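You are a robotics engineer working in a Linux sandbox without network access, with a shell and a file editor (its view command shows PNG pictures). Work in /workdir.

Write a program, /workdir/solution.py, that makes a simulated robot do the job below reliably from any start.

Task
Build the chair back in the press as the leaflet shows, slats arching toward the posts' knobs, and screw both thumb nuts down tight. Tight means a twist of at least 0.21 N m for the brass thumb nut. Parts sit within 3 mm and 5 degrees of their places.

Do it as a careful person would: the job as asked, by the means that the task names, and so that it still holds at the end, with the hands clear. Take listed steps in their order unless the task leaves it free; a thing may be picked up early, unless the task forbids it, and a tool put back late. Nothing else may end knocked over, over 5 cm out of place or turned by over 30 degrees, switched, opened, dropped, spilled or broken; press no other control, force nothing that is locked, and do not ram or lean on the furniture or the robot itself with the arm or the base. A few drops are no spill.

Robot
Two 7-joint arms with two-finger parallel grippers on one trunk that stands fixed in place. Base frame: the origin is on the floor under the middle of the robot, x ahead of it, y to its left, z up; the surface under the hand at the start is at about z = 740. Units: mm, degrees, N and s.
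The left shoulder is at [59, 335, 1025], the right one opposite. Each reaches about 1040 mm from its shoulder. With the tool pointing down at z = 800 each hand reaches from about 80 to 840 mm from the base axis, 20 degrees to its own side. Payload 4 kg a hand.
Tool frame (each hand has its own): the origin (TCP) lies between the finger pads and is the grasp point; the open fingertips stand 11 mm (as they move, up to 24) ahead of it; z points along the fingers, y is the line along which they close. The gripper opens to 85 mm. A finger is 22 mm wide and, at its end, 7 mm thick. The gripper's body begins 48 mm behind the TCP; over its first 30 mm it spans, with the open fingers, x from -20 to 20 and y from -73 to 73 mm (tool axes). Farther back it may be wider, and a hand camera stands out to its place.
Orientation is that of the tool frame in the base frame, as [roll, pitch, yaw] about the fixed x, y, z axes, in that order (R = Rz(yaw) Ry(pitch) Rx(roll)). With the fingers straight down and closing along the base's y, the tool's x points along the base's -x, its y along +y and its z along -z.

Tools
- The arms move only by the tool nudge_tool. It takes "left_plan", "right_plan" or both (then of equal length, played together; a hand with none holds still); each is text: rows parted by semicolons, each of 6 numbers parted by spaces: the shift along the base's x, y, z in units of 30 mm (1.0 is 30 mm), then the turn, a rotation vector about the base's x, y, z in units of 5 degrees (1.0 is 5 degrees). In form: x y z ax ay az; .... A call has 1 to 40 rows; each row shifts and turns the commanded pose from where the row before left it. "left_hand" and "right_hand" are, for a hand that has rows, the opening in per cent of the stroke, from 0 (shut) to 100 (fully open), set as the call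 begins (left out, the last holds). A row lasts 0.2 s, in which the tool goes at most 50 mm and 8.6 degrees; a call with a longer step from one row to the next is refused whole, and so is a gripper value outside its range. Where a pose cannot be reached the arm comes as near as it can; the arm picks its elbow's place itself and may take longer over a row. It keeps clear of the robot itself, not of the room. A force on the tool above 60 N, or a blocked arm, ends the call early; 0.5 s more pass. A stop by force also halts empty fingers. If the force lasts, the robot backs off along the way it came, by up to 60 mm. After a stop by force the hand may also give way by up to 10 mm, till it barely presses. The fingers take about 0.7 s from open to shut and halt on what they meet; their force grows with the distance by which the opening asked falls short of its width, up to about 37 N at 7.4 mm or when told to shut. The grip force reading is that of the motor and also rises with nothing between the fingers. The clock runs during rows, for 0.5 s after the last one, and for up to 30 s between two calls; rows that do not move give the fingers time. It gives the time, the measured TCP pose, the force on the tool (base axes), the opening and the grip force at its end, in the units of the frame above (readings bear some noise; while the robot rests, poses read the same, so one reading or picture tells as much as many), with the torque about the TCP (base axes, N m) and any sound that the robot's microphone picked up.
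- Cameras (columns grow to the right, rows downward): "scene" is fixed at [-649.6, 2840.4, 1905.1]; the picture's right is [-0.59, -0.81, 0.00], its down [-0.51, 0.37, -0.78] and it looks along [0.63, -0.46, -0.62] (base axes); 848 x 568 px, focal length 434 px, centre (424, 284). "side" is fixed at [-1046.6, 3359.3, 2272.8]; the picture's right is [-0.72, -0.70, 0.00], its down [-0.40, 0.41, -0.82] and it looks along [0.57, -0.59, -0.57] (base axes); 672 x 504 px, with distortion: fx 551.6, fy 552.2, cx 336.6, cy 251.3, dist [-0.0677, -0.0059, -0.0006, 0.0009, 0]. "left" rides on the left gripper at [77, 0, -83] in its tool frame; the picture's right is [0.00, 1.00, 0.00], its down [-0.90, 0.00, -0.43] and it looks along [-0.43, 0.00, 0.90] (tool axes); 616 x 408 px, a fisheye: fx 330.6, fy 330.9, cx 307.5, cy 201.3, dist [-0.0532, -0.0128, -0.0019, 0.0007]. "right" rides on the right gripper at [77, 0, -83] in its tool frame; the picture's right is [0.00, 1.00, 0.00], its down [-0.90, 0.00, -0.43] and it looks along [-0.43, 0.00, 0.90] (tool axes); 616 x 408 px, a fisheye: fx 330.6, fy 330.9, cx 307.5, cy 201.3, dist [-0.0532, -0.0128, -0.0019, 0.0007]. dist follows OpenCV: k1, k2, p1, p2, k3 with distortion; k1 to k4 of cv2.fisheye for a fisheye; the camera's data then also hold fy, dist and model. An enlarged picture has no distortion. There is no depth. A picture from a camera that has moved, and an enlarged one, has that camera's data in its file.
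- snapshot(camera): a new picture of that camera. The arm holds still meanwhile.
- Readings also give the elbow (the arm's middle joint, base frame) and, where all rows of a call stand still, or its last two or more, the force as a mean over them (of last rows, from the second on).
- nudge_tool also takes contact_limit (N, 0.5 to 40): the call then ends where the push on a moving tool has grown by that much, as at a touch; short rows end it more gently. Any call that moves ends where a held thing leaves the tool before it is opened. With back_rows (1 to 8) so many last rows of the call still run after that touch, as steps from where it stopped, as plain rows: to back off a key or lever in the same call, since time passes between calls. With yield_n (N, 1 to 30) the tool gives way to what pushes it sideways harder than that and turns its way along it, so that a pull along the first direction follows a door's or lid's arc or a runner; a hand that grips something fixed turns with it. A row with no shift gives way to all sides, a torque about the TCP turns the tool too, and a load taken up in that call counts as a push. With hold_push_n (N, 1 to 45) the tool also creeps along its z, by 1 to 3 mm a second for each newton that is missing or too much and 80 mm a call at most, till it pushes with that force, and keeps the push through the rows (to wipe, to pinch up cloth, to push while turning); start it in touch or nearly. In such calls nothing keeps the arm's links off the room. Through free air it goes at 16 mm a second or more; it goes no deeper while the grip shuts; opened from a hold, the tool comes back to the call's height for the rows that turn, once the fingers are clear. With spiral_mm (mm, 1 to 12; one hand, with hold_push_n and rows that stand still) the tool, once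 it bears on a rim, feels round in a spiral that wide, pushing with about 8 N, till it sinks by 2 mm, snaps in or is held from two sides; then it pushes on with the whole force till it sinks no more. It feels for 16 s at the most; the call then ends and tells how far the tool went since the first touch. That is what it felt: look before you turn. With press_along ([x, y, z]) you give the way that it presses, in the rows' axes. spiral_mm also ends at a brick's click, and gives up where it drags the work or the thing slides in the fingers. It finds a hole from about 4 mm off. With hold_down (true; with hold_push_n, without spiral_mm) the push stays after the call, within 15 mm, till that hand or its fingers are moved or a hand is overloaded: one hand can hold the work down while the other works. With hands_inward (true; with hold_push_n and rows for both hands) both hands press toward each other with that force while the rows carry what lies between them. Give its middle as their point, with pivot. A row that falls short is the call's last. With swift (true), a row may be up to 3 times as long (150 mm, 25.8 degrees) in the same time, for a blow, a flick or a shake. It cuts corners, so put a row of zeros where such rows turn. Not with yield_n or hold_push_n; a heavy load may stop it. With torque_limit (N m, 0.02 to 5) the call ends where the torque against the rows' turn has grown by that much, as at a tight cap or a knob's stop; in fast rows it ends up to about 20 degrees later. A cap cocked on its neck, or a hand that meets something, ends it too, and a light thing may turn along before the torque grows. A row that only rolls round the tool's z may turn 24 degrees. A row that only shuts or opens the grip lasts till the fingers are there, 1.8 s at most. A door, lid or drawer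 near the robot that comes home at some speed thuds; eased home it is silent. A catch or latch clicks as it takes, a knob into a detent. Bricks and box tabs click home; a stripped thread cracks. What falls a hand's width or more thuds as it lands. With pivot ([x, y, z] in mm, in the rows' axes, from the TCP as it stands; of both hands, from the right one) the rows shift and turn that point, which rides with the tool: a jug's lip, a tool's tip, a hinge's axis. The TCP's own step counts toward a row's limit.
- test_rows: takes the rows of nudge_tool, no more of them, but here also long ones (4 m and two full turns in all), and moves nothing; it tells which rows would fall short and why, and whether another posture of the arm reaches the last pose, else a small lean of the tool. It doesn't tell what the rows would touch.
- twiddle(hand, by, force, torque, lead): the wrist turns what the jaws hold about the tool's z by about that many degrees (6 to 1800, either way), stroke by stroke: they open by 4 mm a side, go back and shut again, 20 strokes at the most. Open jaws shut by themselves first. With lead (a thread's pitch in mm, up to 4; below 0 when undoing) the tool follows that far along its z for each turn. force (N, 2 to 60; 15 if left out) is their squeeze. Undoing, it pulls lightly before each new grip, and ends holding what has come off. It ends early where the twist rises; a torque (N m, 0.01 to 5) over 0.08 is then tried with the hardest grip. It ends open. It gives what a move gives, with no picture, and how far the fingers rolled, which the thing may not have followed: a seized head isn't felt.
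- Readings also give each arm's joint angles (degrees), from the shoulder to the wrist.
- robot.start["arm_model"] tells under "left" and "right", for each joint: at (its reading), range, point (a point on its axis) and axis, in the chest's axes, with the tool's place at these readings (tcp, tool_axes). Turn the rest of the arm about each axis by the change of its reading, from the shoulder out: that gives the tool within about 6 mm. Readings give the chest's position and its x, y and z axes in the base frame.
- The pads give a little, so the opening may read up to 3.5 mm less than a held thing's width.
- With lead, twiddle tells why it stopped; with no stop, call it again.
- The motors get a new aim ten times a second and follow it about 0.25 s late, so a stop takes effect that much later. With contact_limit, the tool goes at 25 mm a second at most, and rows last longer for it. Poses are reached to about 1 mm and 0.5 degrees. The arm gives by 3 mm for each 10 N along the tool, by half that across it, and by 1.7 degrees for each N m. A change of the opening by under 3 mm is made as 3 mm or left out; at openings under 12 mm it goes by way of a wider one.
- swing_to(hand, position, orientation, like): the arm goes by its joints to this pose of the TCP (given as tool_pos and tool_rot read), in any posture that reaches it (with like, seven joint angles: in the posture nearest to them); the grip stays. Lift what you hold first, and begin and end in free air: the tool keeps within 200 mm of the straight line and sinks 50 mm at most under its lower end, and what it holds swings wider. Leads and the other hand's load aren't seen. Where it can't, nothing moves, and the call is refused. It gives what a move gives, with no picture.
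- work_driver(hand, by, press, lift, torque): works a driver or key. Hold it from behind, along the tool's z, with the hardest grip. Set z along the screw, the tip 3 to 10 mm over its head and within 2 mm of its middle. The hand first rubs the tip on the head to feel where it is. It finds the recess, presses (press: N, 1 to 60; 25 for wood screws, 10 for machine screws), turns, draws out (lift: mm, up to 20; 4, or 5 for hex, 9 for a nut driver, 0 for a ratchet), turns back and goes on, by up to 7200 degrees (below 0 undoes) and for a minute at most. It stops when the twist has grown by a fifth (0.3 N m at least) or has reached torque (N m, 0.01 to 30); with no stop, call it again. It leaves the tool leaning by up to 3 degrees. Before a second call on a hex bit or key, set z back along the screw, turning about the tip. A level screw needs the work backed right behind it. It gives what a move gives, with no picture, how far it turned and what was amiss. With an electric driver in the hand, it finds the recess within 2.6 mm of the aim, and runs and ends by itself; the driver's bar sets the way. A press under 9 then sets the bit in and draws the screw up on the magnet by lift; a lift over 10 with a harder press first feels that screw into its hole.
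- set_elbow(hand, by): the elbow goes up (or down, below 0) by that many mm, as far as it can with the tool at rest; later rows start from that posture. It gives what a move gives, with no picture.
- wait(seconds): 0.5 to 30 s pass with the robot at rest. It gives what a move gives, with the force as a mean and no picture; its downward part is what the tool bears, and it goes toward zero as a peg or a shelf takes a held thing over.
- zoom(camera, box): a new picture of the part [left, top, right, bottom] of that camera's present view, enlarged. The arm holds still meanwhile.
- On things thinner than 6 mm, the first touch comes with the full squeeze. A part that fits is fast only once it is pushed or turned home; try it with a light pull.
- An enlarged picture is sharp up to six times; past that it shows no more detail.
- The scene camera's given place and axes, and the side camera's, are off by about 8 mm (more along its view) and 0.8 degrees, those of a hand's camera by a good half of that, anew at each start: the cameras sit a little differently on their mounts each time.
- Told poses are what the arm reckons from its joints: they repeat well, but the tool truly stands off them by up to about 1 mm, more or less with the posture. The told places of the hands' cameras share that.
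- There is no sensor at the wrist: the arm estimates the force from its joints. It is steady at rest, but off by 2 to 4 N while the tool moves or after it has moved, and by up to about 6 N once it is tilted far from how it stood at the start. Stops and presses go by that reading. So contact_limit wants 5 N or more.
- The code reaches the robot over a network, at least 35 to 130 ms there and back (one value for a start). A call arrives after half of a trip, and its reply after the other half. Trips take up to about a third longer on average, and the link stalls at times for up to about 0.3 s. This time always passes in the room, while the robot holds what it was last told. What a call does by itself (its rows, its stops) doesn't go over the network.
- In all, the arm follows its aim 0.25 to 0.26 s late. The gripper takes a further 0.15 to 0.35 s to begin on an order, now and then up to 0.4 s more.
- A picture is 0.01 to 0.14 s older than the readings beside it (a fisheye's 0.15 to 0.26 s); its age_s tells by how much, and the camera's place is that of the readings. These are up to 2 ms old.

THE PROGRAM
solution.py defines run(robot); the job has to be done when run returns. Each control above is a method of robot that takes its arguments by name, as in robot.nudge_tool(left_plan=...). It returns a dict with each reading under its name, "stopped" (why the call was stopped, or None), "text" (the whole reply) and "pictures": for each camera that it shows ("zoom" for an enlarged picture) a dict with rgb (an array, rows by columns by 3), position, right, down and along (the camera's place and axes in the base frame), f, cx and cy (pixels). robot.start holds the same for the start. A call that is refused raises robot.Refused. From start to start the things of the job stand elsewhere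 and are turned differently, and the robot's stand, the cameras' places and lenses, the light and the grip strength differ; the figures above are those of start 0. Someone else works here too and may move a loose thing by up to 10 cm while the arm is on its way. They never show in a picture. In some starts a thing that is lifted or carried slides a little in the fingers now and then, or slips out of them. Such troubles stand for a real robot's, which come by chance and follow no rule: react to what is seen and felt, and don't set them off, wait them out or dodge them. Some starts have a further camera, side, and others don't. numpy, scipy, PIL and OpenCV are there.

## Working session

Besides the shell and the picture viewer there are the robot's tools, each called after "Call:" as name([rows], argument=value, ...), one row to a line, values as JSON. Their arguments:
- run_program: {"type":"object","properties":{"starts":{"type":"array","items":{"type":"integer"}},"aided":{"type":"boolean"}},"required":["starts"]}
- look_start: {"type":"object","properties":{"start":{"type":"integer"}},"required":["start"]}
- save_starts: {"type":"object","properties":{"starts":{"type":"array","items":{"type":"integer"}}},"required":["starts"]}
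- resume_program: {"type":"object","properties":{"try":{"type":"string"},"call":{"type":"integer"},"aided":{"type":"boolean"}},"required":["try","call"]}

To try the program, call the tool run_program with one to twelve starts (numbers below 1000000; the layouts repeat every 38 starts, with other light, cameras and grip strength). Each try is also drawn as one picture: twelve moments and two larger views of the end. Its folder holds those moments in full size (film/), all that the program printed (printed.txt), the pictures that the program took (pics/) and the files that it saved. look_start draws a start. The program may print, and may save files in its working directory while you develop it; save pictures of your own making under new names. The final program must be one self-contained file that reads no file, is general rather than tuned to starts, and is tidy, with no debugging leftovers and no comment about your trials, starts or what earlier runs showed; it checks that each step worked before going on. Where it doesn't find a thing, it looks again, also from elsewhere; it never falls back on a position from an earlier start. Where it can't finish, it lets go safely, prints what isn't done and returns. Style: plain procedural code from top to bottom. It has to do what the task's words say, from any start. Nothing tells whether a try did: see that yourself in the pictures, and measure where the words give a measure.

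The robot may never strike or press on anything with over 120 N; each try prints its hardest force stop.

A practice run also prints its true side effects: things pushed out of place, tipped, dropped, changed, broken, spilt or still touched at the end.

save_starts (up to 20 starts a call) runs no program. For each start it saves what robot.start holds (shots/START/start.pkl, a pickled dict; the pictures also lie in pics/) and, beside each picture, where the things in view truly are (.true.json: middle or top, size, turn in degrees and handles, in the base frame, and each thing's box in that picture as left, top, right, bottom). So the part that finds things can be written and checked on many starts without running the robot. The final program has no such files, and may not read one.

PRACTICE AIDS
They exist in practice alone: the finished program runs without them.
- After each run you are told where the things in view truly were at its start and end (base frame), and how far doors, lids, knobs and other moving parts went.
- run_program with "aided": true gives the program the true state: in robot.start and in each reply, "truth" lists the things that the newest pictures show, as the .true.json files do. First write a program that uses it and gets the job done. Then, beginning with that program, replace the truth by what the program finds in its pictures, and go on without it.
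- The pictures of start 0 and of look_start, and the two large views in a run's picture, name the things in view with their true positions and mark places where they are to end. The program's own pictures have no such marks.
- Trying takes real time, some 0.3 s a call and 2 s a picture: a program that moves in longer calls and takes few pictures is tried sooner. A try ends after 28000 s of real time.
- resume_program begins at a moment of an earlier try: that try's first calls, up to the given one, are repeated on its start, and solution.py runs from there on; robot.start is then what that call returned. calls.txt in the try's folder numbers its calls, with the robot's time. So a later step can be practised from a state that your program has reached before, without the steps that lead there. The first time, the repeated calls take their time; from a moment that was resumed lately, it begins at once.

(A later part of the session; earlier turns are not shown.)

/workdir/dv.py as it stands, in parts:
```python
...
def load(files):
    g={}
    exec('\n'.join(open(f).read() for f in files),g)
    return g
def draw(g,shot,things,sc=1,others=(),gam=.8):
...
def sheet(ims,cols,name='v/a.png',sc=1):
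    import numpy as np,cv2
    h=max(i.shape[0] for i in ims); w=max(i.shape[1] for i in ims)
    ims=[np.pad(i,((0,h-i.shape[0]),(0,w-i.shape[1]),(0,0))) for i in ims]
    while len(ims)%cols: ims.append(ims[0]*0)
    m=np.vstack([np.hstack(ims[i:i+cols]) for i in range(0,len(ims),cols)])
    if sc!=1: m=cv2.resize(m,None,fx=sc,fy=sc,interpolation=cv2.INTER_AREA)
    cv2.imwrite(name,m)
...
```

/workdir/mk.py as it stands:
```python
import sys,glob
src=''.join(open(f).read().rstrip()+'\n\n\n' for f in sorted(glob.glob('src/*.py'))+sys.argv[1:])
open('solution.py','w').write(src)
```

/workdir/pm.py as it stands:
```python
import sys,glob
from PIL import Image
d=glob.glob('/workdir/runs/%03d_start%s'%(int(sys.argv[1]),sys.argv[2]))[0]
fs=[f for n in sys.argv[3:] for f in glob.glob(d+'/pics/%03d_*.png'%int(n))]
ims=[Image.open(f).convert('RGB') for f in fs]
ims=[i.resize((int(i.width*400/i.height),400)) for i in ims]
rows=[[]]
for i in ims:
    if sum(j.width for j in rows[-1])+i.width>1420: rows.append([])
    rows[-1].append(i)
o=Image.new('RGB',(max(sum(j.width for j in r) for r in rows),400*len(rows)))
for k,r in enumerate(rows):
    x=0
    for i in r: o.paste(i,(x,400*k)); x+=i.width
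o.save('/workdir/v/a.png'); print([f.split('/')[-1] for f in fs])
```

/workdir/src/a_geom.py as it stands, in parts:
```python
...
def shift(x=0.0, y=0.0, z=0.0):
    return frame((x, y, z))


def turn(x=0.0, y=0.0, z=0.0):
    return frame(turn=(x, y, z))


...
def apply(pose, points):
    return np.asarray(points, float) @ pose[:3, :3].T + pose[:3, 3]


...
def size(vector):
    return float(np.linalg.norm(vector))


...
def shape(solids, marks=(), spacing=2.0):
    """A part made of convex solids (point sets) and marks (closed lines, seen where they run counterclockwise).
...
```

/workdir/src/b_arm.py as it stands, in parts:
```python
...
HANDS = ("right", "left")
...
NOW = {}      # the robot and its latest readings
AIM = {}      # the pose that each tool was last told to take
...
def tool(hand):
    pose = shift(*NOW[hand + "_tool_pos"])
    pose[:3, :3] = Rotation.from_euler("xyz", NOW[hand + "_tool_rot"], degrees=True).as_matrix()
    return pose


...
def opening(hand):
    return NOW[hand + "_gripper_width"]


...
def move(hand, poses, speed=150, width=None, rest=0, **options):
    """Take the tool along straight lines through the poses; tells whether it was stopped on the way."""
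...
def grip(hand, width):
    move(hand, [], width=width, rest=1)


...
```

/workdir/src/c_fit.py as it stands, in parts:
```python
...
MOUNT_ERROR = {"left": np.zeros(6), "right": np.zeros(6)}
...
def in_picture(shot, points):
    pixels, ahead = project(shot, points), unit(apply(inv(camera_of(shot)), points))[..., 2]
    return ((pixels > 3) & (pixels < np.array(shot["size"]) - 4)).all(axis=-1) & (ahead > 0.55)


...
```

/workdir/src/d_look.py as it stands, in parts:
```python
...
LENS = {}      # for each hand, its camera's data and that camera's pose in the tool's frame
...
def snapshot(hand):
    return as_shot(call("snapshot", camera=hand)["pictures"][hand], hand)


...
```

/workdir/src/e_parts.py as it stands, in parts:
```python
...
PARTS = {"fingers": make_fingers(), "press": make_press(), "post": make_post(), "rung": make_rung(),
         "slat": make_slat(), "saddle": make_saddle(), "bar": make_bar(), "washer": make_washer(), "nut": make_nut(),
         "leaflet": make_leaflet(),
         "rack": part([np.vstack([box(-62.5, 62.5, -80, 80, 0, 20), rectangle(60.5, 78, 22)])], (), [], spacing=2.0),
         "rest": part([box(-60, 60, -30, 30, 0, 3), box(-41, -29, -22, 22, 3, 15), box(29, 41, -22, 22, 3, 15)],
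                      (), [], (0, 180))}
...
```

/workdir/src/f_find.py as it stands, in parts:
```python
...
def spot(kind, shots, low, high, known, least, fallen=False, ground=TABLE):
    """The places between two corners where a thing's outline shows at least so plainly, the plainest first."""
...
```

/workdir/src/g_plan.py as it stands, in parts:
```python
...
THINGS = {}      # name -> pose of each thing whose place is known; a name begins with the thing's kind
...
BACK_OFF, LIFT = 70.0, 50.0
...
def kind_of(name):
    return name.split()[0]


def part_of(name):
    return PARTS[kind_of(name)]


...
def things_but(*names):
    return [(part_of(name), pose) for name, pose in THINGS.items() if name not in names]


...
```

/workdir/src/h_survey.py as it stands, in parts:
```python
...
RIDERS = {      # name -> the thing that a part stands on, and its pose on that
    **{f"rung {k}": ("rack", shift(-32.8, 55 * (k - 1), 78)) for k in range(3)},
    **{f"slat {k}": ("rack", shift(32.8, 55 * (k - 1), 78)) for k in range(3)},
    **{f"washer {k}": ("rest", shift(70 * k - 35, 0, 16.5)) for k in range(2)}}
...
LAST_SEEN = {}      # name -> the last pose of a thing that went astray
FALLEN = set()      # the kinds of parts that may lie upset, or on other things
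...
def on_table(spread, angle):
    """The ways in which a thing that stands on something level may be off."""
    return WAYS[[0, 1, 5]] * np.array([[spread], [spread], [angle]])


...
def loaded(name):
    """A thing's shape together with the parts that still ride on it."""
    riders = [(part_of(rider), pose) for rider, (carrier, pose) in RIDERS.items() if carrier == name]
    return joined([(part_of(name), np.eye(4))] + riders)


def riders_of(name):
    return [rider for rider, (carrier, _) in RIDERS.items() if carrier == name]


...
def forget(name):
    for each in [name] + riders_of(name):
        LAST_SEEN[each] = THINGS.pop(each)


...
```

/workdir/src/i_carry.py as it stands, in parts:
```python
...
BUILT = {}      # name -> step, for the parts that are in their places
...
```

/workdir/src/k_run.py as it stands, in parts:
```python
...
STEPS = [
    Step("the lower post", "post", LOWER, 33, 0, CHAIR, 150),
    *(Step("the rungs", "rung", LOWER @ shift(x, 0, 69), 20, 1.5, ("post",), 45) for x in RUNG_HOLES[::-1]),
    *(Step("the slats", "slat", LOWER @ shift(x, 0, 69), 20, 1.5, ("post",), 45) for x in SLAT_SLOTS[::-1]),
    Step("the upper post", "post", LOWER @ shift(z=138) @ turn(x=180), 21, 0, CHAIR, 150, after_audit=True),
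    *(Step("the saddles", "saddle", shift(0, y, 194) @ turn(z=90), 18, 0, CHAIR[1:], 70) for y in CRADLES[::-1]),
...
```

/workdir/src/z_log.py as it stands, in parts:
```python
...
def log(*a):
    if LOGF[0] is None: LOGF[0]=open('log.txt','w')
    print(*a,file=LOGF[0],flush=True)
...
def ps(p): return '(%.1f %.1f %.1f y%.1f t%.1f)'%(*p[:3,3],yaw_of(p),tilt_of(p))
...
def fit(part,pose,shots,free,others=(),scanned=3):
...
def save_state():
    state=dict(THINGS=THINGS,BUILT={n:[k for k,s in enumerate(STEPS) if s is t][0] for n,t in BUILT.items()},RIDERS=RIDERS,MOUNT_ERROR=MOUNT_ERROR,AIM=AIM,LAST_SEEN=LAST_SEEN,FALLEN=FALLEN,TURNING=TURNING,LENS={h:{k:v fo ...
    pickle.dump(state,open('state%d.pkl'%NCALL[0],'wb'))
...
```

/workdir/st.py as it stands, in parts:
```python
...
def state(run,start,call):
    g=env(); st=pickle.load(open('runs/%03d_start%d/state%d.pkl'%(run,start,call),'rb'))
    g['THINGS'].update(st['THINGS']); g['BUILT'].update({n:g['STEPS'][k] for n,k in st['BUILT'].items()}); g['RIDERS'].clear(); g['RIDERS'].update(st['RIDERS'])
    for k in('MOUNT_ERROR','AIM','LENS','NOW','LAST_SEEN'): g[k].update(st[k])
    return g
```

Call:
run_program(starts=[141,148,149], aided=true)

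```text
start 141: the program ran to its end; ended at 91 s after 85 calls; force stops 0; side effects: none; picture: runs/053_start141/film.png
truly, at the start (base frame, mm): ash chair post middle [455.0, 35.0, 754.0], turned -98.0 degrees; ash chair post middle [552.0, -75.0, 754.0], turned -92.0 degrees; short oak rung middle [550.0, 364.0, 818.0], turned -66.0 degrees; short oak rung middle [600.0, 387.0, 818.0], turned -66.0 degrees; short oak rung middle [650.0, 409.0, 818.0], turned -66.0 degrees; arched cherry slat middle [579.0, 298.0, 818.0], turned -66.0 degrees; arched cherry slat middle [629.0, 321.0, 818.0], turned -66.0 degrees; arched cherry slat middle [680.0, 343.0, 818.0], turned -66.0 degrees; walnut saddle block middle [489.0, -269.0, 752.0], turned 6.0 degrees; walnut saddle block middle [576.0, -326.0, 752.0], turned -127.0 degrees; press bar middle [611.0, -24.0, 750.0], turned -91.0 degrees; steel washer middle [740.0, -360.0, 756.0], turned -81.0 degrees; steel washer middle [751.0, -429.0, 756.0], turned -81.0 degrees; brass thumb nut middle [589.0, -416.0, 747.0], turned 161.0 degrees; brass thumb nut middle [524.0, -399.0, 747.0], turned -178.0 degrees; parts block middle [614.0, 356.0, 751.0], turned -66.0 degrees
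truly, at the end (base frame, mm): ash chair post middle [703.0, -47.0, 782.0], turned -90.0 degrees; ash chair post middle [552.0, -75.0, 754.0], turned -92.0 degrees; short oak rung middle [550.0, 364.0, 818.0], turned -66.0 degrees; short oak rung middle [600.0, 387.0, 818.0], turned -66.0 degrees; short oak rung middle [650.0, 409.0, 818.0], turned -66.0 degrees; arched cherry slat middle [579.0, 298.0, 818.0], turned -66.0 degrees; arched cherry slat middle [629.0, 321.0, 818.0], turned -66.0 degrees; arched cherry slat middle [680.0, 343.0, 818.0], turned -66.0 degrees; walnut saddle block middle [489.0, -269.0, 752.0], turned 6.0 degrees; walnut saddle block middle [576.0, -326.0, 752.0], turned -127.0 degrees; press bar middle [611.0, -24.0, 750.0], turned -91.0 degrees; steel washer middle [740.0, -360.0, 756.0], turned -81.0 degrees; steel washer middle [751.0, -429.0, 756.0], turned -81.0 degrees; brass thumb nut middle [589.0, -416.0, 747.0], turned 161.0 degrees; brass thumb nut middle [524.0, -399.0, 747.0], turned -178.0 degrees; parts block middle [614.0, 356.0, 751.0], turned -66.0 degrees

start 148: the program ran to its end; ended at 167 s after 129 calls; force stops 0; side effects: none; picture: runs/053_start148/film.png
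truly, at the start (base frame, mm): ash chair post middle [462.0, 22.0, 754.0], turned -94.0 degrees; ash chair post middle [521.0, -8.0, 754.0], turned -90.0 degrees; short oak rung middle [453.0, 387.0, 818.0], turned -89.0 degrees; short oak rung middle [508.0, 388.0, 818.0], turned -89.0 degrees; short oak rung middle [563.0, 389.0, 818.0], turned -89.0 degrees; arched cherry slat middle [455.0, 315.0, 818.0], turned -89.0 degrees; arched cherry slat middle [510.0, 316.0, 818.0], turned -89.0 degrees; arched cherry slat middle [565.0, 317.0, 818.0], turned -89.0 degrees; walnut saddle block middle [438.0, -364.0, 752.0], turned 108.0 degrees; walnut saddle block middle [525.0, -410.0, 752.0], turned -147.0 degrees; press bar middle [598.0, -2.0, 750.0], turned -94.0 degrees; steel washer middle [616.0, -309.0, 756.0], turned -75.0 degrees; steel washer middle [634.0, -377.0, 756.0], turned -75.0 degrees; brass thumb nut middle [508.0, -332.0, 747.0], turned -125.0 degrees; brass thumb nut middle [812.0, -408.0, 747.0], turned 90.0 degrees; parts block middle [509.0, 355.0, 751.0], turned -89.0 degrees
truly, at the end (base frame, mm): ash chair post middle [703.0, 2.0, 782.0], turned -90.0 degrees; ash chair post middle [521.0, -8.0, 754.0], turned -90.0 degrees; short oak rung middle [453.0, 387.0, 818.0], turned -89.0 degrees; short oak rung middle [508.0, 388.0, 818.0], turned -89.0 degrees; short oak rung middle [563.0, 389.0, 818.0], turned -89.0 degrees; arched cherry slat middle [455.0, 315.0, 818.0], turned -89.0 degrees; arched cherry slat middle [510.0, 316.0, 818.0], turned -89.0 degrees; arched cherry slat middle [565.0, 317.0, 818.0], turned -89.0 degrees; walnut saddle block middle [438.0, -364.0, 752.0], turned 108.0 degrees; walnut saddle block middle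 [525.0, -410.0, 752.0], turned -147.0 degrees; press bar middle [598.0, -2.0, 750.0], turned -94.0 degrees; steel washer middle [616.0, -309.0, 756.0], turned -75.0 degrees; steel washer middle [634.0, -377.0, 756.0], turned -75.0 degrees; brass thumb nut middle [508.0, -332.0, 747.0], turned -125.0 degrees; brass thumb nut middle [812.0, -408.0, 747.0], turned 90.0 degrees; leaflet middle [899.0, -129.0, 873.0], turned -85.0 degrees

start 149: the program ran to its end; ended at 97 s after 87 calls; force stops 0; side effects: none; picture: runs/053_start149/film.png
truly, at the start (base frame, mm): ash chair post middle [443.0, -17.0, 754.0], turned 100.0 degrees; ash chair post middle [542.0, -32.0, 754.0], turned -90.0 degrees; short oak rung middle [543.0, 428.0, 818.0], turned -89.0 degrees; short oak rung middle [598.0, 429.0, 818.0], turned -89.0 degrees; short oak rung middle [653.0, 430.0, 818.0], turned -89.0 degrees; arched cherry slat middle [545.0, 356.0, 818.0], turned -89.0 degrees; arched cherry slat middle [600.0, 357.0, 818.0], turned -89.0 degrees; arched cherry slat middle [655.0, 358.0, 818.0], turned -89.0 degrees; walnut saddle block middle [748.0, -317.0, 752.0], turned -37.0 degrees; walnut saddle block middle [421.0, -396.0, 752.0], turned -149.0 degrees; press bar middle [610.0, 52.0, 750.0], turned -92.0 degrees; steel washer middle [598.0, -291.0, 756.0], turned -71.0 degrees; steel washer middle [621.0, -357.0, 756.0], turned -71.0 degrees; brass thumb nut middle [484.0, -301.0, 747.0], turned -109.0 degrees; brass thumb nut middle [501.0, -389.0, 747.0], turned 46.0 degrees
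truly, at the end (base frame, mm): ash chair post middle [703.0, 3.0, 782.0], turned -90.0 degrees; ash chair post middle [542.0, -32.0, 754.0], turned -90.0 degrees; short oak rung middle [543.0, 428.0, 818.0], turned -89.0 degrees; short oak rung middle [598.0, 429.0, 818.0], turned -89.0 degrees; short oak rung middle [653.0, 430.0, 818.0], turned -89.0 degrees; arched cherry slat middle [545.0, 356.0, 818.0], turned -89.0 degrees; arched cherry slat middle [600.0, 357.0, 818.0], turned -89.0 degrees; arched cherry slat middle [655.0, 358.0, 818.0], turned -89.0 degrees; walnut saddle block middle [748.0, -317.0, 752.0], turned -37.0 degrees; walnut saddle block middle [421.0, -396.0, 752.0], turned -149.0 degrees; press bar middle [610.0, 52.0, 750.0], turned -92.0 degrees; steel washer middle [598.0, -291.0, 756.0], turned -71.0 degrees; steel washer middle [621.0, -357.0, 756.0], turned -71.0 degrees; brass thumb nut middle [484.0, -301.0, 747.0], turned -109.0 degrees; brass thumb nut middle [501.0, -389.0, 747.0], turned 46.0 degrees; leaflet middle [912.0, -183.0, 873.0], turned -91.0 degrees
```

```bash
cd /workdir && ls runs/053_start1{41,48,49}/state*; cat > xs.py <<'E'
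# ---- dev: resume an unaided try just after a loss, from a base state
import glob
# start -> (parts built, riders left in the rack (true xy), hand, kind lost, last call)
CASES={141:(6,[],'left','slat'),148:(5,[(510,316)],'left','slat'),149:(1,[(543,428),(598,429),(653,430),(545,356),(600,357),(655,358)],'left','rung')}
def find_press():
    global STOP_AFTER
    s=NOW['robot'].start; log(s['text']); log([(t['name'],t['centre'],t['yaw'],t['tilt']) for t in s.get('truth') or []])
    n,left,hand,kind=CASES[CASE]
    st=pickle.load(open(sorted(glob.glob('/workdir/runs/*_start%d/state*.pkl'%CASE),key=lambda f:(f.split('/')[3],-int(f.split('state')[-1][:-4])))[0],'rb'))
    THINGS.update(st['THINGS']); BUILT.update({m:STEPS[k] for m,k in st['BUILT'].items()}); RIDERS.clear(); RIDERS.update(st['RIDERS'])
    MOUNT_ERROR.update(st['MOUNT_ERROR']); LENS.update(st['LENS'])
    for k,v in st['NOW'].items(): NOW.setdefault(k,v)
    for h in HANDS: AIM[h]=tool(h)
    hand=min(HANDS,key=opening)
    gone=[m for m in RIDERS if kind_of(m) in('rung','slat') and not any(size(THINGS[m][:2,3]-p)<15 for p in left)]
    for step in STEPS[1:n]:
        m=next(m for m in gone if kind_of(m)==step.kind); gone.remove(m); RIDERS.pop(m); THINGS[m]=THINGS['press']@step.place; BUILT[m]=step
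    m=gone[0] if gone else LOST
    RIDERS.pop(m); forget(m); FALLEN.add(kind); LAST_SEEN[m]=shift(*apply(tool(hand),(0,0,55 if opening(hand)<5 else 125)))
    log('lost',m,hand,ps(tool(hand)),{k:ps(v) for k,v in THINGS.items()})
    if opening(hand)<5:
        grip(hand,26.5); move(hand,[AIM[hand]@shift(z=-BACK_OFF)],100,rest=1)
    STOP_AFTER=len(BUILT)+MORE
_call2=call
def call(c,**a):
    if NCALL[0]>=MAXCALL: save_state(); raise SystemExit
    return _call2(c,**a)
E
cat xs.py > x1.py; echo "CASE=149; LOST='rung 0'; MORE=3; MAXCALL=0" >> x1.py; python3 - <<'E'
import pickle,glob,numpy as np
f=sorted(glob.glob('/workdir/runs/053_start149/state*'),key=lambda f:-int(f.split('state')[-1][:-4]))[0]
st=pickle.load(open(f,'rb'))
for k,v in st['THINGS'].items(): print(k,v[:3,3].round())
E
cat > x1.py <<'E'
def run(robot):
    s=robot.start; print(s['text']); print([(t['name'],t['centre'],t['yaw'],t['tilt']) for t in s.get('truth') or [] if 'rung' in t['name'] or 'block' in t['name']])
    r=robot.snapshot(camera='left'); print([(t['name'],t['centre'],t['yaw'],t['tilt']) for t in r.get('truth') or [] if 'rung' in t['name'] or 'block' in t['name']])
E
python3 mk.py x1.py
```

```text
runs/053_start141/state20.pkl
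runs/053_start141/state85.pkl
runs/053_start148/state129.pkl
runs/053_start148/state20.pkl
runs/053_start148/state78.pkl
runs/053_start149/state21.pkl
runs/053_start149/state87.pkl
press [703.  10. 740.]
leaflet [ 817. -185.  740.]
rack [600. 396. 740.]
rung 0 [544. 428. 818.]
rung 1 [599. 429. 818.]
rung 2 [654. 430. 818.]
slat 0 [546. 362. 818.]
slat 1 [601. 364. 818.]
slat 2 [656. 365. 818.]
bar [609.  52. 750.]
post 0 [542. -33. 754.]
rest [ 609. -324.  740.]
washer 0 [ 597. -291.  756.]
washer 1 [ 620. -357.  756.]
saddle 0 [ 420. -396.  752.]
saddle 1 [ 748. -317.  752.]
nut 0 [ 483. -300.  748.]
nut 1 [ 500. -389.  748.]
post 1 [703.   3. 782.]
```

Call:
resume_program(try="052_start149", call=102, aided=true)

```text
start 149: the program ran to its end; ended at 133 s after 1 calls; force stops 0; side effects: lb rung is still touched; picture: runs/054_start149/film.png
truly, at the start (base frame, mm): ash chair post middle [443.0, -17.0, 754.0], turned 100.0 degrees; ash chair post middle [542.0, -32.0, 754.0], turned -90.0 degrees; short oak rung middle [543.0, 428.0, 818.0], turned -89.0 degrees; short oak rung middle [598.0, 429.0, 818.0], turned -89.0 degrees; short oak rung middle [653.0, 430.0, 818.0], turned -89.0 degrees; arched cherry slat middle [545.0, 356.0, 818.0], turned -89.0 degrees; arched cherry slat middle [600.0, 357.0, 818.0], turned -89.0 degrees; arched cherry slat middle [655.0, 358.0, 818.0], turned -89.0 degrees; walnut saddle block middle [748.0, -317.0, 752.0], turned -37.0 degrees; walnut saddle block middle [421.0, -396.0, 752.0], turned -149.0 degrees; press bar middle [610.0, 52.0, 750.0], turned -92.0 degrees; steel washer middle [598.0, -291.0, 756.0], turned -71.0 degrees; steel washer middle [621.0, -357.0, 756.0],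 turned -71.0 degrees; brass thumb nut middle [484.0, -301.0, 747.0], turned -109.0 degrees; brass thumb nut middle [501.0, -389.0, 747.0], turned 46.0 degrees
truly, at the end (base frame, mm): ash chair post middle [703.0, 3.0, 782.0], turned -90.0 degrees; ash chair post middle [542.0, -32.0, 754.0], turned -90.0 degrees; short oak rung middle [543.0, 428.0, 818.0], turned -89.0 degrees; short oak rung middle [598.0, 429.0, 818.0], turned -89.0 degrees; short oak rung middle [652.0, 430.0, 868.0], turned -89.0 degrees; arched cherry slat middle [545.0, 356.0, 818.0], turned -89.0 degrees; arched cherry slat middle [600.0, 357.0, 818.0], turned -89.0 degrees; arched cherry slat middle [655.0, 358.0, 818.0], turned -89.0 degrees; walnut saddle block middle [748.0, -317.0, 752.0], turned -37.0 degrees; walnut saddle block middle [421.0, -396.0, 752.0], turned -149.0 degrees; press bar middle [610.0, 52.0, 750.0], turned -92.0 degrees; steel washer middle [598.0, -291.0, 756.0], turned -71.0 degrees; steel washer middle [621.0, -357.0, 756.0], turned -71.0 degrees; brass thumb nut middle [484.0, -301.0, 747.0], turned -109.0 degrees; brass thumb nut middle [501.0, -389.0, 747.0], turned 46.0 degrees; parts block middle [599.0, 396.0, 751.0], turned -89.0 degrees
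clock: 132.5
left_tool_pos: [649.1, 429.4, 935.5]
left_tool_rot: [179.9, -25.0, 1.4]
left_force: [1.8, -0.2, -1.1]
left_mean force: [1.7, -0.26, -1.04]
left_ft_torque: [0.04, 0.16, -0.08]
left_gripper_width: 10.5
left_grasp_force: 20.7
left_joint angles: [-11.8, 29.5, 0.4, 94.3, -9.3, 31.9, 17.7]
left_elbow: [262.0, 377.8, 1391.1]
right_tool_pos: [322.3, -328.6, 1270.7]
right_tool_rot: [179.9, -30.2, 0.2]
right_force: [-0.9, -0.4, 0.1]
right_mean force: [-1.1, -0.57, 0.29]
right_ft_torque: [0.14, -0.11, 0.04]
right_gripper_width: 43.5
right_grasp_force: 0.2
right_joint angles: [0.3, -25.1, 0.1, 90.2, 0.1, 84.7, 0.0]
right_elbow: [-119.1, -336.0, 1406.1]
right joints allow a turn about the tool's z of: [240.0, -240.0]
chest position: [0.2, 0.2, 1024.9]
chest axes: [[1.0, 0.0, 0.0], [0.0, 1.0, 0.0], [0.0, 0.0, 1.0]]
[('short oak rung', [543.0, 428.0, 818.0], -89.0, 0), ('short oak rung', [598.0, 429.0, 818.0], -89.0, 0), ('short oak rung', [652.0, 430.0, 868.0], -89.0, 1), ('walnut saddle block', [748.0, -317.0, 752.0], -37.0, 0), ('walnut saddle block', [421.0, -396.0, 752.0], -149.0, 0), ('parts block', [599.0, 396.0, 751.0], -89.0, 0)]
[('short oak rung', [543.0, 428.0, 818.0], -89.0, 0), ('short oak rung', [598.0, 429.0, 818.0], -89.0, 0), ('short oak rung', [652.0, 430.0, 868.0], -89.0, 1), ('walnut saddle block', [748.0, -317.0, 752.0], -37.0, 0), ('walnut saddle block', [421.0, -396.0, 752.0], -149.0, 0), ('parts block', [599.0, 396.0, 751.0], -89.0, 0)]
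```

Call:
resume_program(try="052_start149", call=103, aided=true)

```text
start 149: the program ran to its end; ended at 135 s after 1 calls; force stops 0; side effects: lb rung is still touched; picture: runs/055_start149/film.png
truly, at the start (base frame, mm): ash chair post middle [443.0, -17.0, 754.0], turned 100.0 degrees; ash chair post middle [542.0, -32.0, 754.0], turned -90.0 degrees; short oak rung middle [543.0, 428.0, 818.0], turned -89.0 degrees; short oak rung middle [598.0, 429.0, 818.0], turned -89.0 degrees; short oak rung middle [653.0, 430.0, 818.0], turned -89.0 degrees; arched cherry slat middle [545.0, 356.0, 818.0], turned -89.0 degrees; arched cherry slat middle [600.0, 357.0, 818.0], turned -89.0 degrees; arched cherry slat middle [655.0, 358.0, 818.0], turned -89.0 degrees; walnut saddle block middle [748.0, -317.0, 752.0], turned -37.0 degrees; walnut saddle block middle [421.0, -396.0, 752.0], turned -149.0 degrees; press bar middle [610.0, 52.0, 750.0], turned -92.0 degrees; steel washer middle [598.0, -291.0, 756.0], turned -71.0 degrees; steel washer middle [621.0, -357.0, 756.0], turned -71.0 degrees; brass thumb nut middle [484.0, -301.0, 747.0], turned -109.0 degrees; brass thumb nut middle [501.0, -389.0, 747.0], turned 46.0 degrees
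truly, at the end (base frame, mm): ash chair post middle [703.0, 3.0, 782.0], turned -90.0 degrees; ash chair post middle [542.0, -32.0, 754.0], turned -90.0 degrees; short oak rung middle [543.0, 428.0, 818.0], turned -89.0 degrees; short oak rung middle [598.0, 429.0, 818.0], turned -89.0 degrees; short oak rung middle [659.0, 447.0, 962.0], turned -90.0 degrees; arched cherry slat middle [545.0, 356.0, 818.0], turned -89.0 degrees; arched cherry slat middle [600.0, 357.0, 818.0], turned -89.0 degrees; arched cherry slat middle [655.0, 358.0, 818.0], turned -89.0 degrees; walnut saddle block middle [748.0, -317.0, 752.0], turned -37.0 degrees; walnut saddle block middle [421.0, -396.0, 752.0], turned -149.0 degrees; press bar middle [610.0, 52.0, 750.0], turned -92.0 degrees; steel washer middle [598.0, -291.0, 756.0], turned -71.0 degrees; steel washer middle [621.0, -357.0, 756.0], turned -71.0 degrees; brass thumb nut middle [484.0, -301.0, 747.0], turned -109.0 degrees; brass thumb nut middle [501.0, -389.0, 747.0], turned 46.0 degrees; parts block middle [599.0, 396.0, 751.0], turned -89.0 degrees
clock: 134.5
left_tool_pos: [658.3, 445.2, 1029.3]
left_tool_rot: [-178.1, -22.9, -0.8]
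left_force: [1.0, -0.7, 1.2]
left_ft_torque: [0.12, 0.07, -0.04]
left_gripper_width: 10.5
left_grasp_force: 20.4
left_joint angles: [-11.1, 26.4, 2.5, 79.7, -6.0, 51.3, 16.4]
left_elbow: [243.0, 371.9, 1401.0]
right_tool_pos: [322.0, -328.7, 1270.7]
right_tool_rot: [179.9, -30.2, 0.2]
right_force: [-0.3, 0.5, 1.5]
right_ft_torque: [0.09, 0.01, -0.03]
right_gripper_width: 43.5
right_grasp_force: 0.0
right_joint angles: [0.3, -25.1, 0.1, 90.2, 0.1, 84.8, 0.0]
right_elbow: [-119.1, -336.0, 1406.1]
chest position: [0.2, 0.2, 1024.9]
chest axes: [[1.0, 0.0, 0.0], [0.0, 1.0, 0.0], [0.0, 0.0, 1.0]]
[('short oak rung', [543.0, 428.0, 818.0], -89.0, 0), ('short oak rung', [598.0, 429.0, 818.0], -89.0, 0), ('short oak rung', [659.0, 447.0, 962.0], -90.0, 3), ('walnut saddle block', [748.0, -317.0, 752.0], -37.0, 0), ('walnut saddle block', [421.0, -396.0, 752.0], -149.0, 0), ('parts block', [599.0, 396.0, 751.0], -89.0, 0)]
[('short oak rung', [543.0, 428.0, 818.0], -89.0, 0), ('short oak rung', [598.0, 429.0, 818.0], -89.0, 0), ('short oak rung', [659.0, 447.0, 962.0], -90.0, 3), ('walnut saddle block', [748.0, -317.0, 752.0], -37.0, 0), ('walnut saddle block', [421.0, -396.0, 752.0], -149.0, 0), ('parts block', [599.0, 396.0, 751.0], -89.0, 0)]
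```

```bash
cd /workdir && ls runs/052_start148/pics | grep "_left.png\|_right.png" | sort -n | awk -F_ '$1>=230 && $1<=620' | tr '\n' ' '; python3 pm.py 52 148 $(ls runs/052_start148/pics | grep png | sort -n | awk -F_ '$1>=258 && $1<=300 {print $1+0}' | sed -n 2,7p); sed -n 1,22p cover.py | cut -c1-180; sed -n 133,232p src/b_arm.py
```

```text
269_right.png 281_right.png 295_right.png 313_right.png 330_left.png 349_left.png 372_right.png 394_left.png 417_right.png 432_left.png 454_right.png 465_right.png 479_right.png 498_left.png 510_left.png 523_left.png 544_left.png 555_left.png 564_left.png 580_right.png 601_right.png 612_right.png ['264_zoom.png', '269_right.png', '270_zoom.png', '271_zoom.png', '272_zoom.png', '273_zoom.png']
from st import *
import glob,time,sys
RUN,START=int(sys.argv[1]),int(sys.argv[2]); KINDS=sys.argv[3].split(','); N=int(sys.argv[4]) if len(sys.argv)>4 else 3
calls=sorted(int(f.split('state')[-1][:-4]) for f in glob.glob('runs/%03d_start%d/state*.pkl'%(RUN,START)))
rng=np.random.default_rng(START)
for kind in KINDS:
    for c in calls[1:]:
        g=state(RUN,START,c)
        step=next((s for s in g['STEPS'] if not g['part_at'](s)),None)
        if step and step.kind==kind and not g['missing'](): break
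    else: print('no state for',kind); continue
    globals().update(g); name=loose(kind)[0]; RIDERS.pop(name,None)
    others=[n for n in loose(kind) if n!=name]
    g['loose']=(lambda L: lambda k=None:[n for n in L(k) if n not in others])(g['loose'])
    seq=[]
    class Done(Exception): pass
    def take(plan): g['HELD'].update(plan)
    def put(step): seq.append('put'); raise Done
    def set_down(goal,w): seq.append('stop'); THINGS[name]=goal
    def roll_over(n,h,path,after): seq.append('roll'); THINGS[name]=after
    def drag(n): s=plan_drag(n)[2]; seq.append('drag'); THINGS[name]=shift(*s)@THINGS[name]
    g.update(take=take,put=put,set_down=set_down,roll_over=roll_over,drag=drag)


def fingertip(width):
    """How far the fingertips stand ahead of the grasp point."""
    return np.sqrt(57.5 ** 2 - (width / 2 - 5.7) ** 2) - 33.0


def hand_balls(width):
    """Balls (x, y, z, radius) that cover the gripper and the wrist, in the tool's frame."""
    tip, half = fingertip(width), width / 2
    finger = [(x, half + 4, tip - z, 4) for x in (-7.5, 0, 7.5) for z in (3.5, 11, 19)]
    finger += [(x, half + out, tip - z, r) for x in (-5, 5) for out, z, r in ((7, 29, 7), (13, 42, 12), (22, 52, 13))]
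    finger += [(0, 30 + half / 2, -58, 17), (0, 50 + half / 5, -75, 17), (0, 18, -68, 22)]
    finger += [(-42, 10, -92, 18), (-42, 10, -110, 18), (55, 22, -152, 30)]
    body = [(0, 0, -110, 44), (80, 0, -98, 27)]
    body += [(0, 0, z, 52) for z in (-170, -215, -260)]
    return np.array(finger + [(x, -y, z, r) for x, y, z, r in finger] + body)


def carried(poses, balls):
    return np.einsum("nij,kj->nki", poses[:, :3, :3], balls[:, :3]) + poses[:, None, :3, 3]


def arm_balls(hand, angles, width, load):
    """The centres, for each posture, and the radii of balls that cover an arm with its load."""
    points, _, poses = chain(hand, angles)
    share = np.linspace(0, 1, 7)[None, 1:, None]
    links = [points[:, a, None] + share * (points[:, b, None] - points[:, a, None]) for a, b in ((1, 3), (3, 5))]
    balls = np.vstack([hand_balls(width), load])
    radii = np.r_[62, 62, 62, 62, 66, 82, 62, 58, 58, 58, 58, 66, balls[:, 3]]
    return np.concatenate(links + [carried(poses, balls)], axis=1), radii


def room_for(centres, radii, blocks):
    """For each set of balls, the least distance to any of the blocks (pose, half sizes)."""
    least = np.full(len(centres), 60.0)
    low, high = centres.min(axis=0) - radii[:, None] - 60, centres.max(axis=0) + radii[:, None] + 60
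    for pose, half in blocks:
        extent = np.abs(pose[:3, :3]) @ half
        near = ((high > pose[:3, 3] - extent) & (low < pose[:3, 3] + extent)).all(axis=1)
        if near.any():
            out = np.abs((centres[:, near] - pose[:3, 3]) @ pose[:3, :3]) - half
            distance = np.linalg.norm(np.maximum(out, 0), axis=2) + np.minimum(out.max(axis=2), 0)
            least = np.minimum(least, (distance - radii[near]).min(axis=1))
    return least


def apart(hand, angles, width, load, others):
    """For each posture, the least distance to the other arm in any of its postures."""
    centres, radii = arm_balls(hand, angles, width, load)
    big = (radii > 16) | (np.arange(len(radii)) >= len(radii) - len(load))
    least = np.full(len(centres), 200.0)
    for posture in others:
        theirs, their_radii = arm_balls(OTHER[hand], posture, opening(OTHER[hand]), LOAD[OTHER[hand]])
        distance = (cdist(centres[:, big].reshape(-1, 3), theirs[0]) - their_radii).min(axis=1)
        least = np.minimum(least, (distance.reshape(len(centres), -1) - radii[big]).min(axis=1) - 55)
    return least


def room(hand, angles, width, load, blocks, others=None):
    """For each posture, the least distance to the blocks, to the arm's own upper part and to the other arm.

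    The other arm is taken as it stands, unless postures are given for it."""
    centres, radii = arm_balls(hand, angles, width, load)
    big = np.flatnonzero((radii > 16) | (np.arange(len(radii)) >= len(radii) - len(load)))[10:]
    own = np.linalg.norm(centres[:, big, None] - centres[:, None, :4], axis=3) - radii[big, None]
    return np.min([room_for(centres, radii, blocks), own.min(axis=(1, 2)) - 55,
                   apart(hand, angles, width, load, [joints(OTHER[hand])] if others is None else others)], axis=0)


def tracks_along(hand, angles, path, width, blocks):
    """For those postures from which the tool can follow the path: how the joints would go, and the strain."""
    tracks, cost = angles[:, None], np.zeros(len(angles))
    for pose in [path[0]] + [pose for a, b in zip(path, path[1:]) for pose in between(a, b, 35, 8)]:
        if len(tracks):
            angles, there = settle(hand, tracks[:, -1], pose)
            keep = there & (slack(hand, angles) > 0)
            keep &= room(hand, angles, width, NOTHING, blocks, [PARKED[OTHER[hand]]]) > 0
            cost = np.maximum(cost, strain(hand, angles))[keep]
            tracks = np.concatenate([tracks, angles[:, None]], axis=1)[keep]
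    return tracks, cost


def can_follow(hand, path, width, blocks):
    return len(tracks_along(hand, joints(hand)[None], [tool(hand)] + path, width, blocks)[0]) > 0


def best_track(hand, path, width, blocks):
    """The cost of the best way for the joints to take the tool along a path, and their postures on it."""
    tracks, cost = tracks_along(hand, postures(hand, path[0]), path, width, blocks)
    if not len(tracks):
        return np.inf, None
    first = tracks[:, 0]
    centres, radii = arm_balls(hand, first, width, NOTHING)
    cost = cost + np.maximum(0, 1 - room_for(centres[:, :12], radii[:12], blocks) / 60) ** 2 * 2
    cost = cost + np.abs(first - joints(hand)).max(axis=1) / 120 + ((first[:, 0::2] / 130) ** 2).sum(axis=1) / 2
    return cost.min(), tracks[np.argmin(cost)]


def effort(start, end):
```

View /workdir/v/a.png

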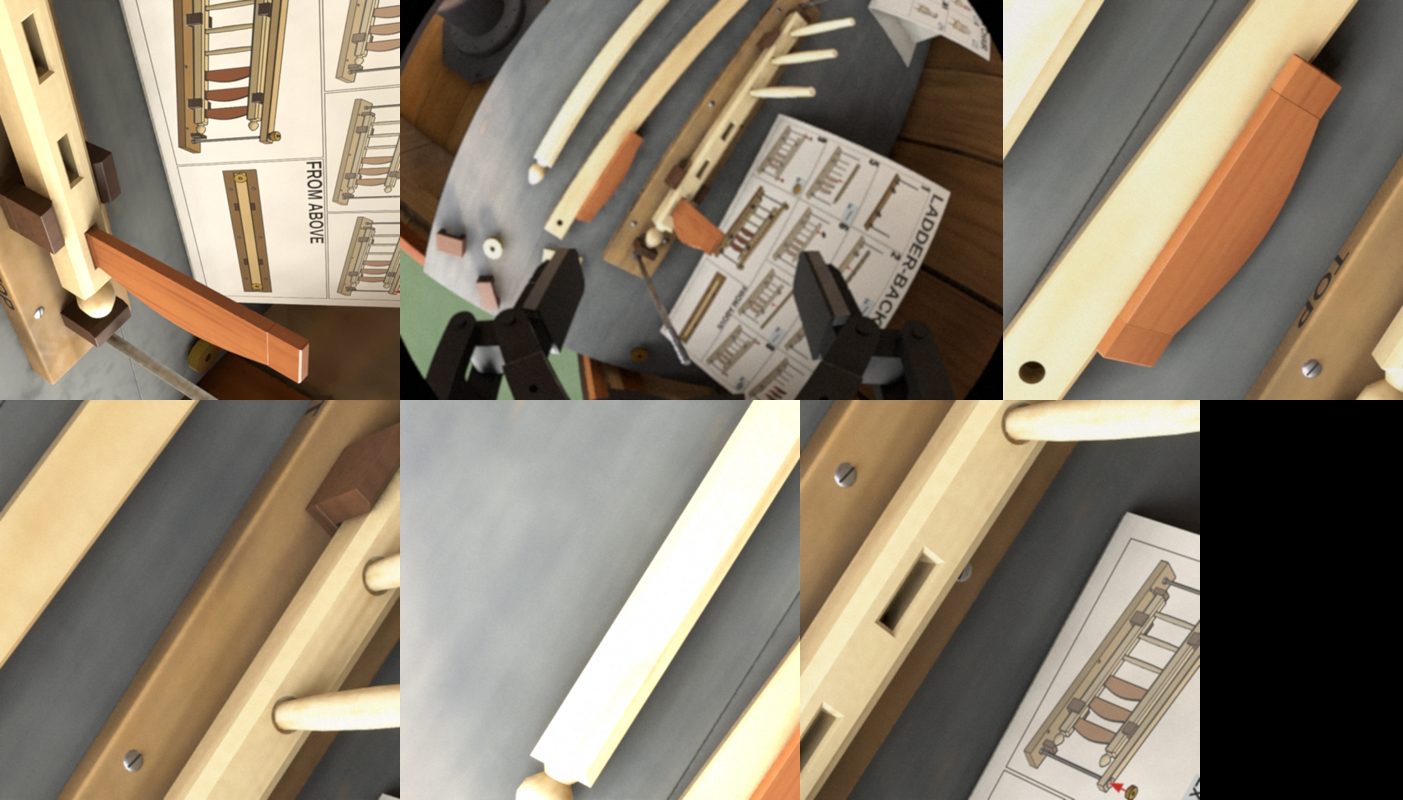

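```bash
cd /workdir && cat st.py; cat > off.py <<'E'
# offline shots from the pictures of an unaided try
from st import *
import glob,json
from PIL import Image
def load(g,run,start,n,hand=None):
    f=glob.glob('runs/%03d_start%d/pics/%03d_*.png'%(run,start,n))[0]; j=json.load(open(f[:-3]+'json'))
    hand=hand or f.split('_')[-1][:-4]
    told=g['shift'](*j['position']); told[:3,:3]=g['Rotation'].from_matrix(np.c_[j['right'],j['down'],j['along']]).as_matrix()
    rgb=np.array(Image.open(f).convert('RGB')); tool=told@g['inv'](g['LENS'][hand]['mount'])
    balls=g['hand_balls'](85); balls=balls[(balls[:,2]>-95)&(balls[:,0]<50)]
    tone=np.log(g['cv2'].GaussianBlur(rgb.astype(np.float32),(0,0),0.6)+25.0)
    return dict(j,rgb=rgb,hand=hand,told=told,tone=tone,size=tone.shape[1::-1],tool=tool,arms=np.c_[g['apply'](tool,balls[:,:3]),balls[:,3]])
def pics(run,start):
    return sorted((int(f.split('/')[-1].split('_')[0]),f.split('_')[-1][:-4]) for f in glob.glob('runs/%03d_start%d/pics/*.png'%(run,start)))
E
cat > t149.py <<'E'
from off import *
g=state(53,149,87); globals().update(g)
P=pics(52,149); RIDERS.pop('rung 2')
for n in list(THINGS):
    if n not in ('press','leaflet','post 1'): THINGS.pop(n)
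true=shift(611.5,396,740)@turn(z=-92)
for i,(n,k) in enumerate(P):
    if k=='left' and n>600:
        s=load(g,52,149,n)
        if not in_picture(s,true[None,:3,3])[0]: continue
        pl=list(itertools.islice(spot('rack',[s],(300,100),(900,620),things_but(),0.3),3))
        out=[]
        for m,k2 in P[i+1:i+6]:
            if k2!='zoom': break
            z=load(g,52,149,m,'left')
            if in_picture(z,true[None,:3,3])[0]:
                r=fit(loaded('rack'),true,[z],on_table(6,8),things_but()); out.append((m,round(r[1],2),round(r[2]),ps(r[0])))
        print(n,[ps(p) for p in pl],out)
E
python3 mk.py; python3 t149.py | cut -c1-260 | head -20
```

```text
import os; os.environ['OMP_NUM_THREADS']='1'
from dv import *
import numpy as np
np.set_printoptions(precision=1,suppress=True,linewidth=200)
def state(run,start,call):
    g=env(); st=pickle.load(open('runs/%03d_start%d/state%d.pkl'%(run,start,call),'rb'))
    g['THINGS'].update(st['THINGS']); g['BUILT'].update({n:g['STEPS'][k] for n,k in st['BUILT'].items()}); g['RIDERS'].clear(); g['RIDERS'].update(st['RIDERS'])
    for k in('MOUNT_ERROR','AIM','LENS','NOW','LAST_SEEN'): g[k].update(st[k])
    return gTraceback (most recent call last):
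  File "/workdir/t149.py", line 17, in <module>
    r=fit(loaded('rack'),true,[z],on_table(6,8),things_but()); out.append((m,round(r[1],2),round(r[2]),ps(r[0])))
                                                                                                       ^^
NameError: name 'ps' is not defined
```

```bash
cd /workdir && cat >> off.py <<'E'
def ps(p): return '(%.0f %.0f %.0f y%.0f t%.0f)'%(*p[:3,3],np.degrees(np.arctan2(p[1,0],p[0,0])),np.degrees(np.arccos(np.clip(p[2,2],-1,1))))
E
python3 t149.py | cut -c1-260 | head -20; cat dv.py | head -30
```

```text
604 ['(605 398 740 y-90 t0)', '(662 288 740 y-2 t0)', '(658 205 740 y-2 t0)'] [(605, 0.32, 49, '(607 396 740 y-90 t0)'), (606, 0.27, 34, '(611 395 740 y-92 t0)')]
609 ['(605 398 740 y-90 t0)', '(660 205 740 y-2 t0)', '(722 202 740 y-2 t0)'] [(610, 0.23, -34, '(612 395 740 y-92 t0)')]
623 ['(608 398 740 y-90 t0)', '(660 205 740 y-2 t0)', '(588 415 740 y-2 t0)'] [(624, 0.31, 0, '(607 395 740 y-92 t0)')]
627 ['(608 395 740 y-90 t0)', '(635 398 740 y78 t0)', '(660 205 740 y-2 t0)'] [(628, 0.34, 16, '(606 395 740 y-92 t0)'), (630, 0.34, 17, '(606 395 740 y-92 t0)'), (631, 0.34, 18, '(606 395 740 y-92 t0)')]
636 ['(608 395 740 y-90 t0)', '(660 205 740 y-2 t0)', '(610 420 740 y-86 t0)'] [(637, 0.33, 4, '(606 395 740 y-92 t0)'), (638, 0.32, 1, '(606 395 740 y-92 t0)')]
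662 ['(608 395 740 y-90 t0)', '(632 398 740 y82 t0)', '(662 205 740 y-2 t0)'] [(663, 0.35, 26, '(606 396 740 y-92 t0)'), (664, 0.34, 19, '(606 396 740 y-92 t0)'), (665, 0.34, 15, '(606 396 740 y-92 t0)')]
668 ['(608 398 740 y-90 t0)', '(662 205 740 y-2 t0)', '(588 422 740 y-2 t0)'] [(669, 0.31, 15, '(606 395 740 y-92 t0)'), (670, 0.2, -78, '(611 395 740 y-92 t0)')]
675 ['(605 395 740 y-90 t0)', '(662 205 740 y-2 t0)', '(622 415 740 y2 t0)'] [(676, 0.29, -41, '(606 395 740 y-92 t0)'), (677, 0.28, -51, '(606 395 740 y-92 t0)')]
706 ['(608 398 740 y86 t0)', '(662 202 740 y-2 t0)', '(685 392 740 y86 t0)'] [(707, 0.35, 10, '(606 396 740 y-92 t0)')]
711 ['(608 398 740 y86 t0)', '(620 375 740 y-6 t0)', '(595 368 740 y74 t0)'] [(712, 0.25, -5, '(608 395 740 y-90 t0)'), (715, 0.25, -1, '(608 395 740 y-90 t0)'), (716, 0.26, 1, '(608 395 740 y-90 t0)')]
719 ['(608 395 740 y-90 t0)', '(665 288 740 y-6 t0)', '(660 205 740 y-2 t0)'] [(720, 0.27, 53, '(612 395 740 y-92 t0)')]
723 ['(608 395 740 y-90 t0)', '(660 205 740 y-2 t0)', '(610 420 740 y-86 t0)'] [(724, 0.25, 10, '(611 395 740 y-92 t0)')]
737 ['(608 398 740 y-90 t0)', '(660 205 740 y-2 t0)', '(585 410 740 y-2 t0)'] [(738, 0.34, 18, '(606 395 740 y-92 t0)')]
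741 ['(608 395 740 y-90 t0)', '(632 400 740 y82 t0)', '(660 205 740 y-2 t0)'] [(742, 0.35, 19, '(606 396 740 y-92 t0)'), (743, 0.34, 17, '(606 396 740 y-92 t0)')]
749 ['(610 395 740 y86 t0)', '(662 202 740 y-2 t0)', '(680 222 740 y86 t0)'] [(750, 0.22, -3, '(616 398 740 y-92 t0)'), (751, 0.26, 24, '(613 397 740 y-92 t0)')]
777 ['(605 398 740 y-90 t0)', '(722 202 740 y-2 t0)', '(740 222 740 y-90 t0)'] [(778, 0.19, -52, '(612 396 740 y-92 t0)'), (779, 0.19, -40, '(612 396 740 y-92 t0)')]
782 ['(605 398 740 y-90 t0)', '(618 375 740 y-6 t0)', '(658 202 740 y-2 t0)'] [(783, 0.29, 16, '(607 396 740 y-90 t0)')]
787 ['(605 398 740 y-90 t0)', '(618 375 740 y-6 t0)', '(690 265 740 y-30 t0)'] [(788, 0.32, -8, '(612 395 740 y-92 t0)'), (789, 0.32, -13, '(612 395 740 y-92 t0)'), (790, 0.32, -10, '(612 395 740 y-92 t0)')]
813 ['(608 395 740 y-90 t0)', '(722 202 740 y-2 t0)', '(742 220 740 y-90 t0)'] [(814, 0.37, 99, '(612 395 740 y-92 t0)')]
820 ['(608 395 740 y-90 t0)', '(662 205 740 y-2 t0)', '(605 420 740 y86 t0)'] [(821, 0.34, 4, '(606 396 740 y-92 t0)')]
import pickle,glob,sys,os
def load(files):
    g={}
    exec('\n'.join(open(f).read() for f in files),g)
    return g
def draw(g,shot,things,sc=1,others=(),gam=.8):
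    import numpy as np,cv2
    im=(255*(shot['rgb'][...,::-1]/255.)**gam).astype(np.uint8)
    im=cv2.resize(im,None,fx=sc,fy=sc,interpolation=cv2.INTER_CUBIC)
    for k,(part,pose) in enumerate(things):
        idx=g['visible_edges'](part,pose,shot,[t for j,t in enumerate(things) if j!=k]+list(others))[0]
        uv=(g['project'](shot,g['apply'](pose,part['points'][idx]))+.5)*sc-.5
        for u in uv: cv2.circle(im,(int(u[0]*16),int(u[1]*16)),int(12*max(1,sc*.6)),(255,0,0) if k%2==0 else (0,200,0),-1,cv2.LINE_AA,4)
    return im
def sheet(ims,cols,name='v/a.png',sc=1):
    import numpy as np,cv2
    h=max(i.shape[0] for i in ims); w=max(i.shape[1] for i in ims)
    ims=[np.pad(i,((0,h-i.shape[0]),(0,w-i.shape[1]),(0,0))) for i in ims]
    while len(ims)%cols: ims.append(ims[0]*0)
    m=np.vstack([np.hstack(ims[i:i+cols]) for i in range(0,len(ims),cols)])
    if sc!=1: m=cv2.resize(m,None,fx=sc,fy=sc,interpolation=cv2.INTER_AREA)
    cv2.imwrite(name,m)
def env():
    return load(sorted(f for f in glob.glob('src/*.py') if 'z_log' not in f)+['devtruth.py'])
def retone(s):
    import numpy as np,cv2
    return dict(s,tone=np.log(cv2.GaussianBlur(s["rgb"].astype(np.float32), (0, 0), 0.6) + 25.0))
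```

```bash
cd /workdir && cat > t149b.py <<'E'
from off import *
g=state(53,149,87); globals().update(g)
RIDERS.pop('rung 2')
true=shift(611.5,396,740)@turn(z=-92)
ims=[]
for m in (605,628,720):
    z=load(g,52,149,m,'left'); r=fit(loaded('rack'),true,[z],on_table(6,8),[]); r2=fit(PARTS['rack'],true,[z],on_table(6,8),[(part_of(n),true@RIDERS[n][1]) for n in riders_of('rack')])
    print(ps(r[0]),r[1:],ps(r2[0]),r2[1:])
    ims.append(cv2.resize(draw(g,z,[(loaded('rack'),r[0])]),(470,470),interpolation=cv2.INTER_AREA))
sheet(ims,3)
E
python3 t149b.py
```

```text
(607 396 740 y-90 t0) (0.32163835644547056, 48.9396114789436) (606 396 740 y-92 t0) (0.68572163345092, 53.926689676673384)
(606 395 740 y-92 t0) (0.34012654317088503, 15.980289741632788) (606 395 740 y-92 t0) (0.5833886564735539, 44.53509122561458)
(612 395 740 y-92 t0) (0.27242150505915974, 53.13343194649134) (606 395 740 y-92 t0) (0.6001060889703276, 48.388765589378075)
```

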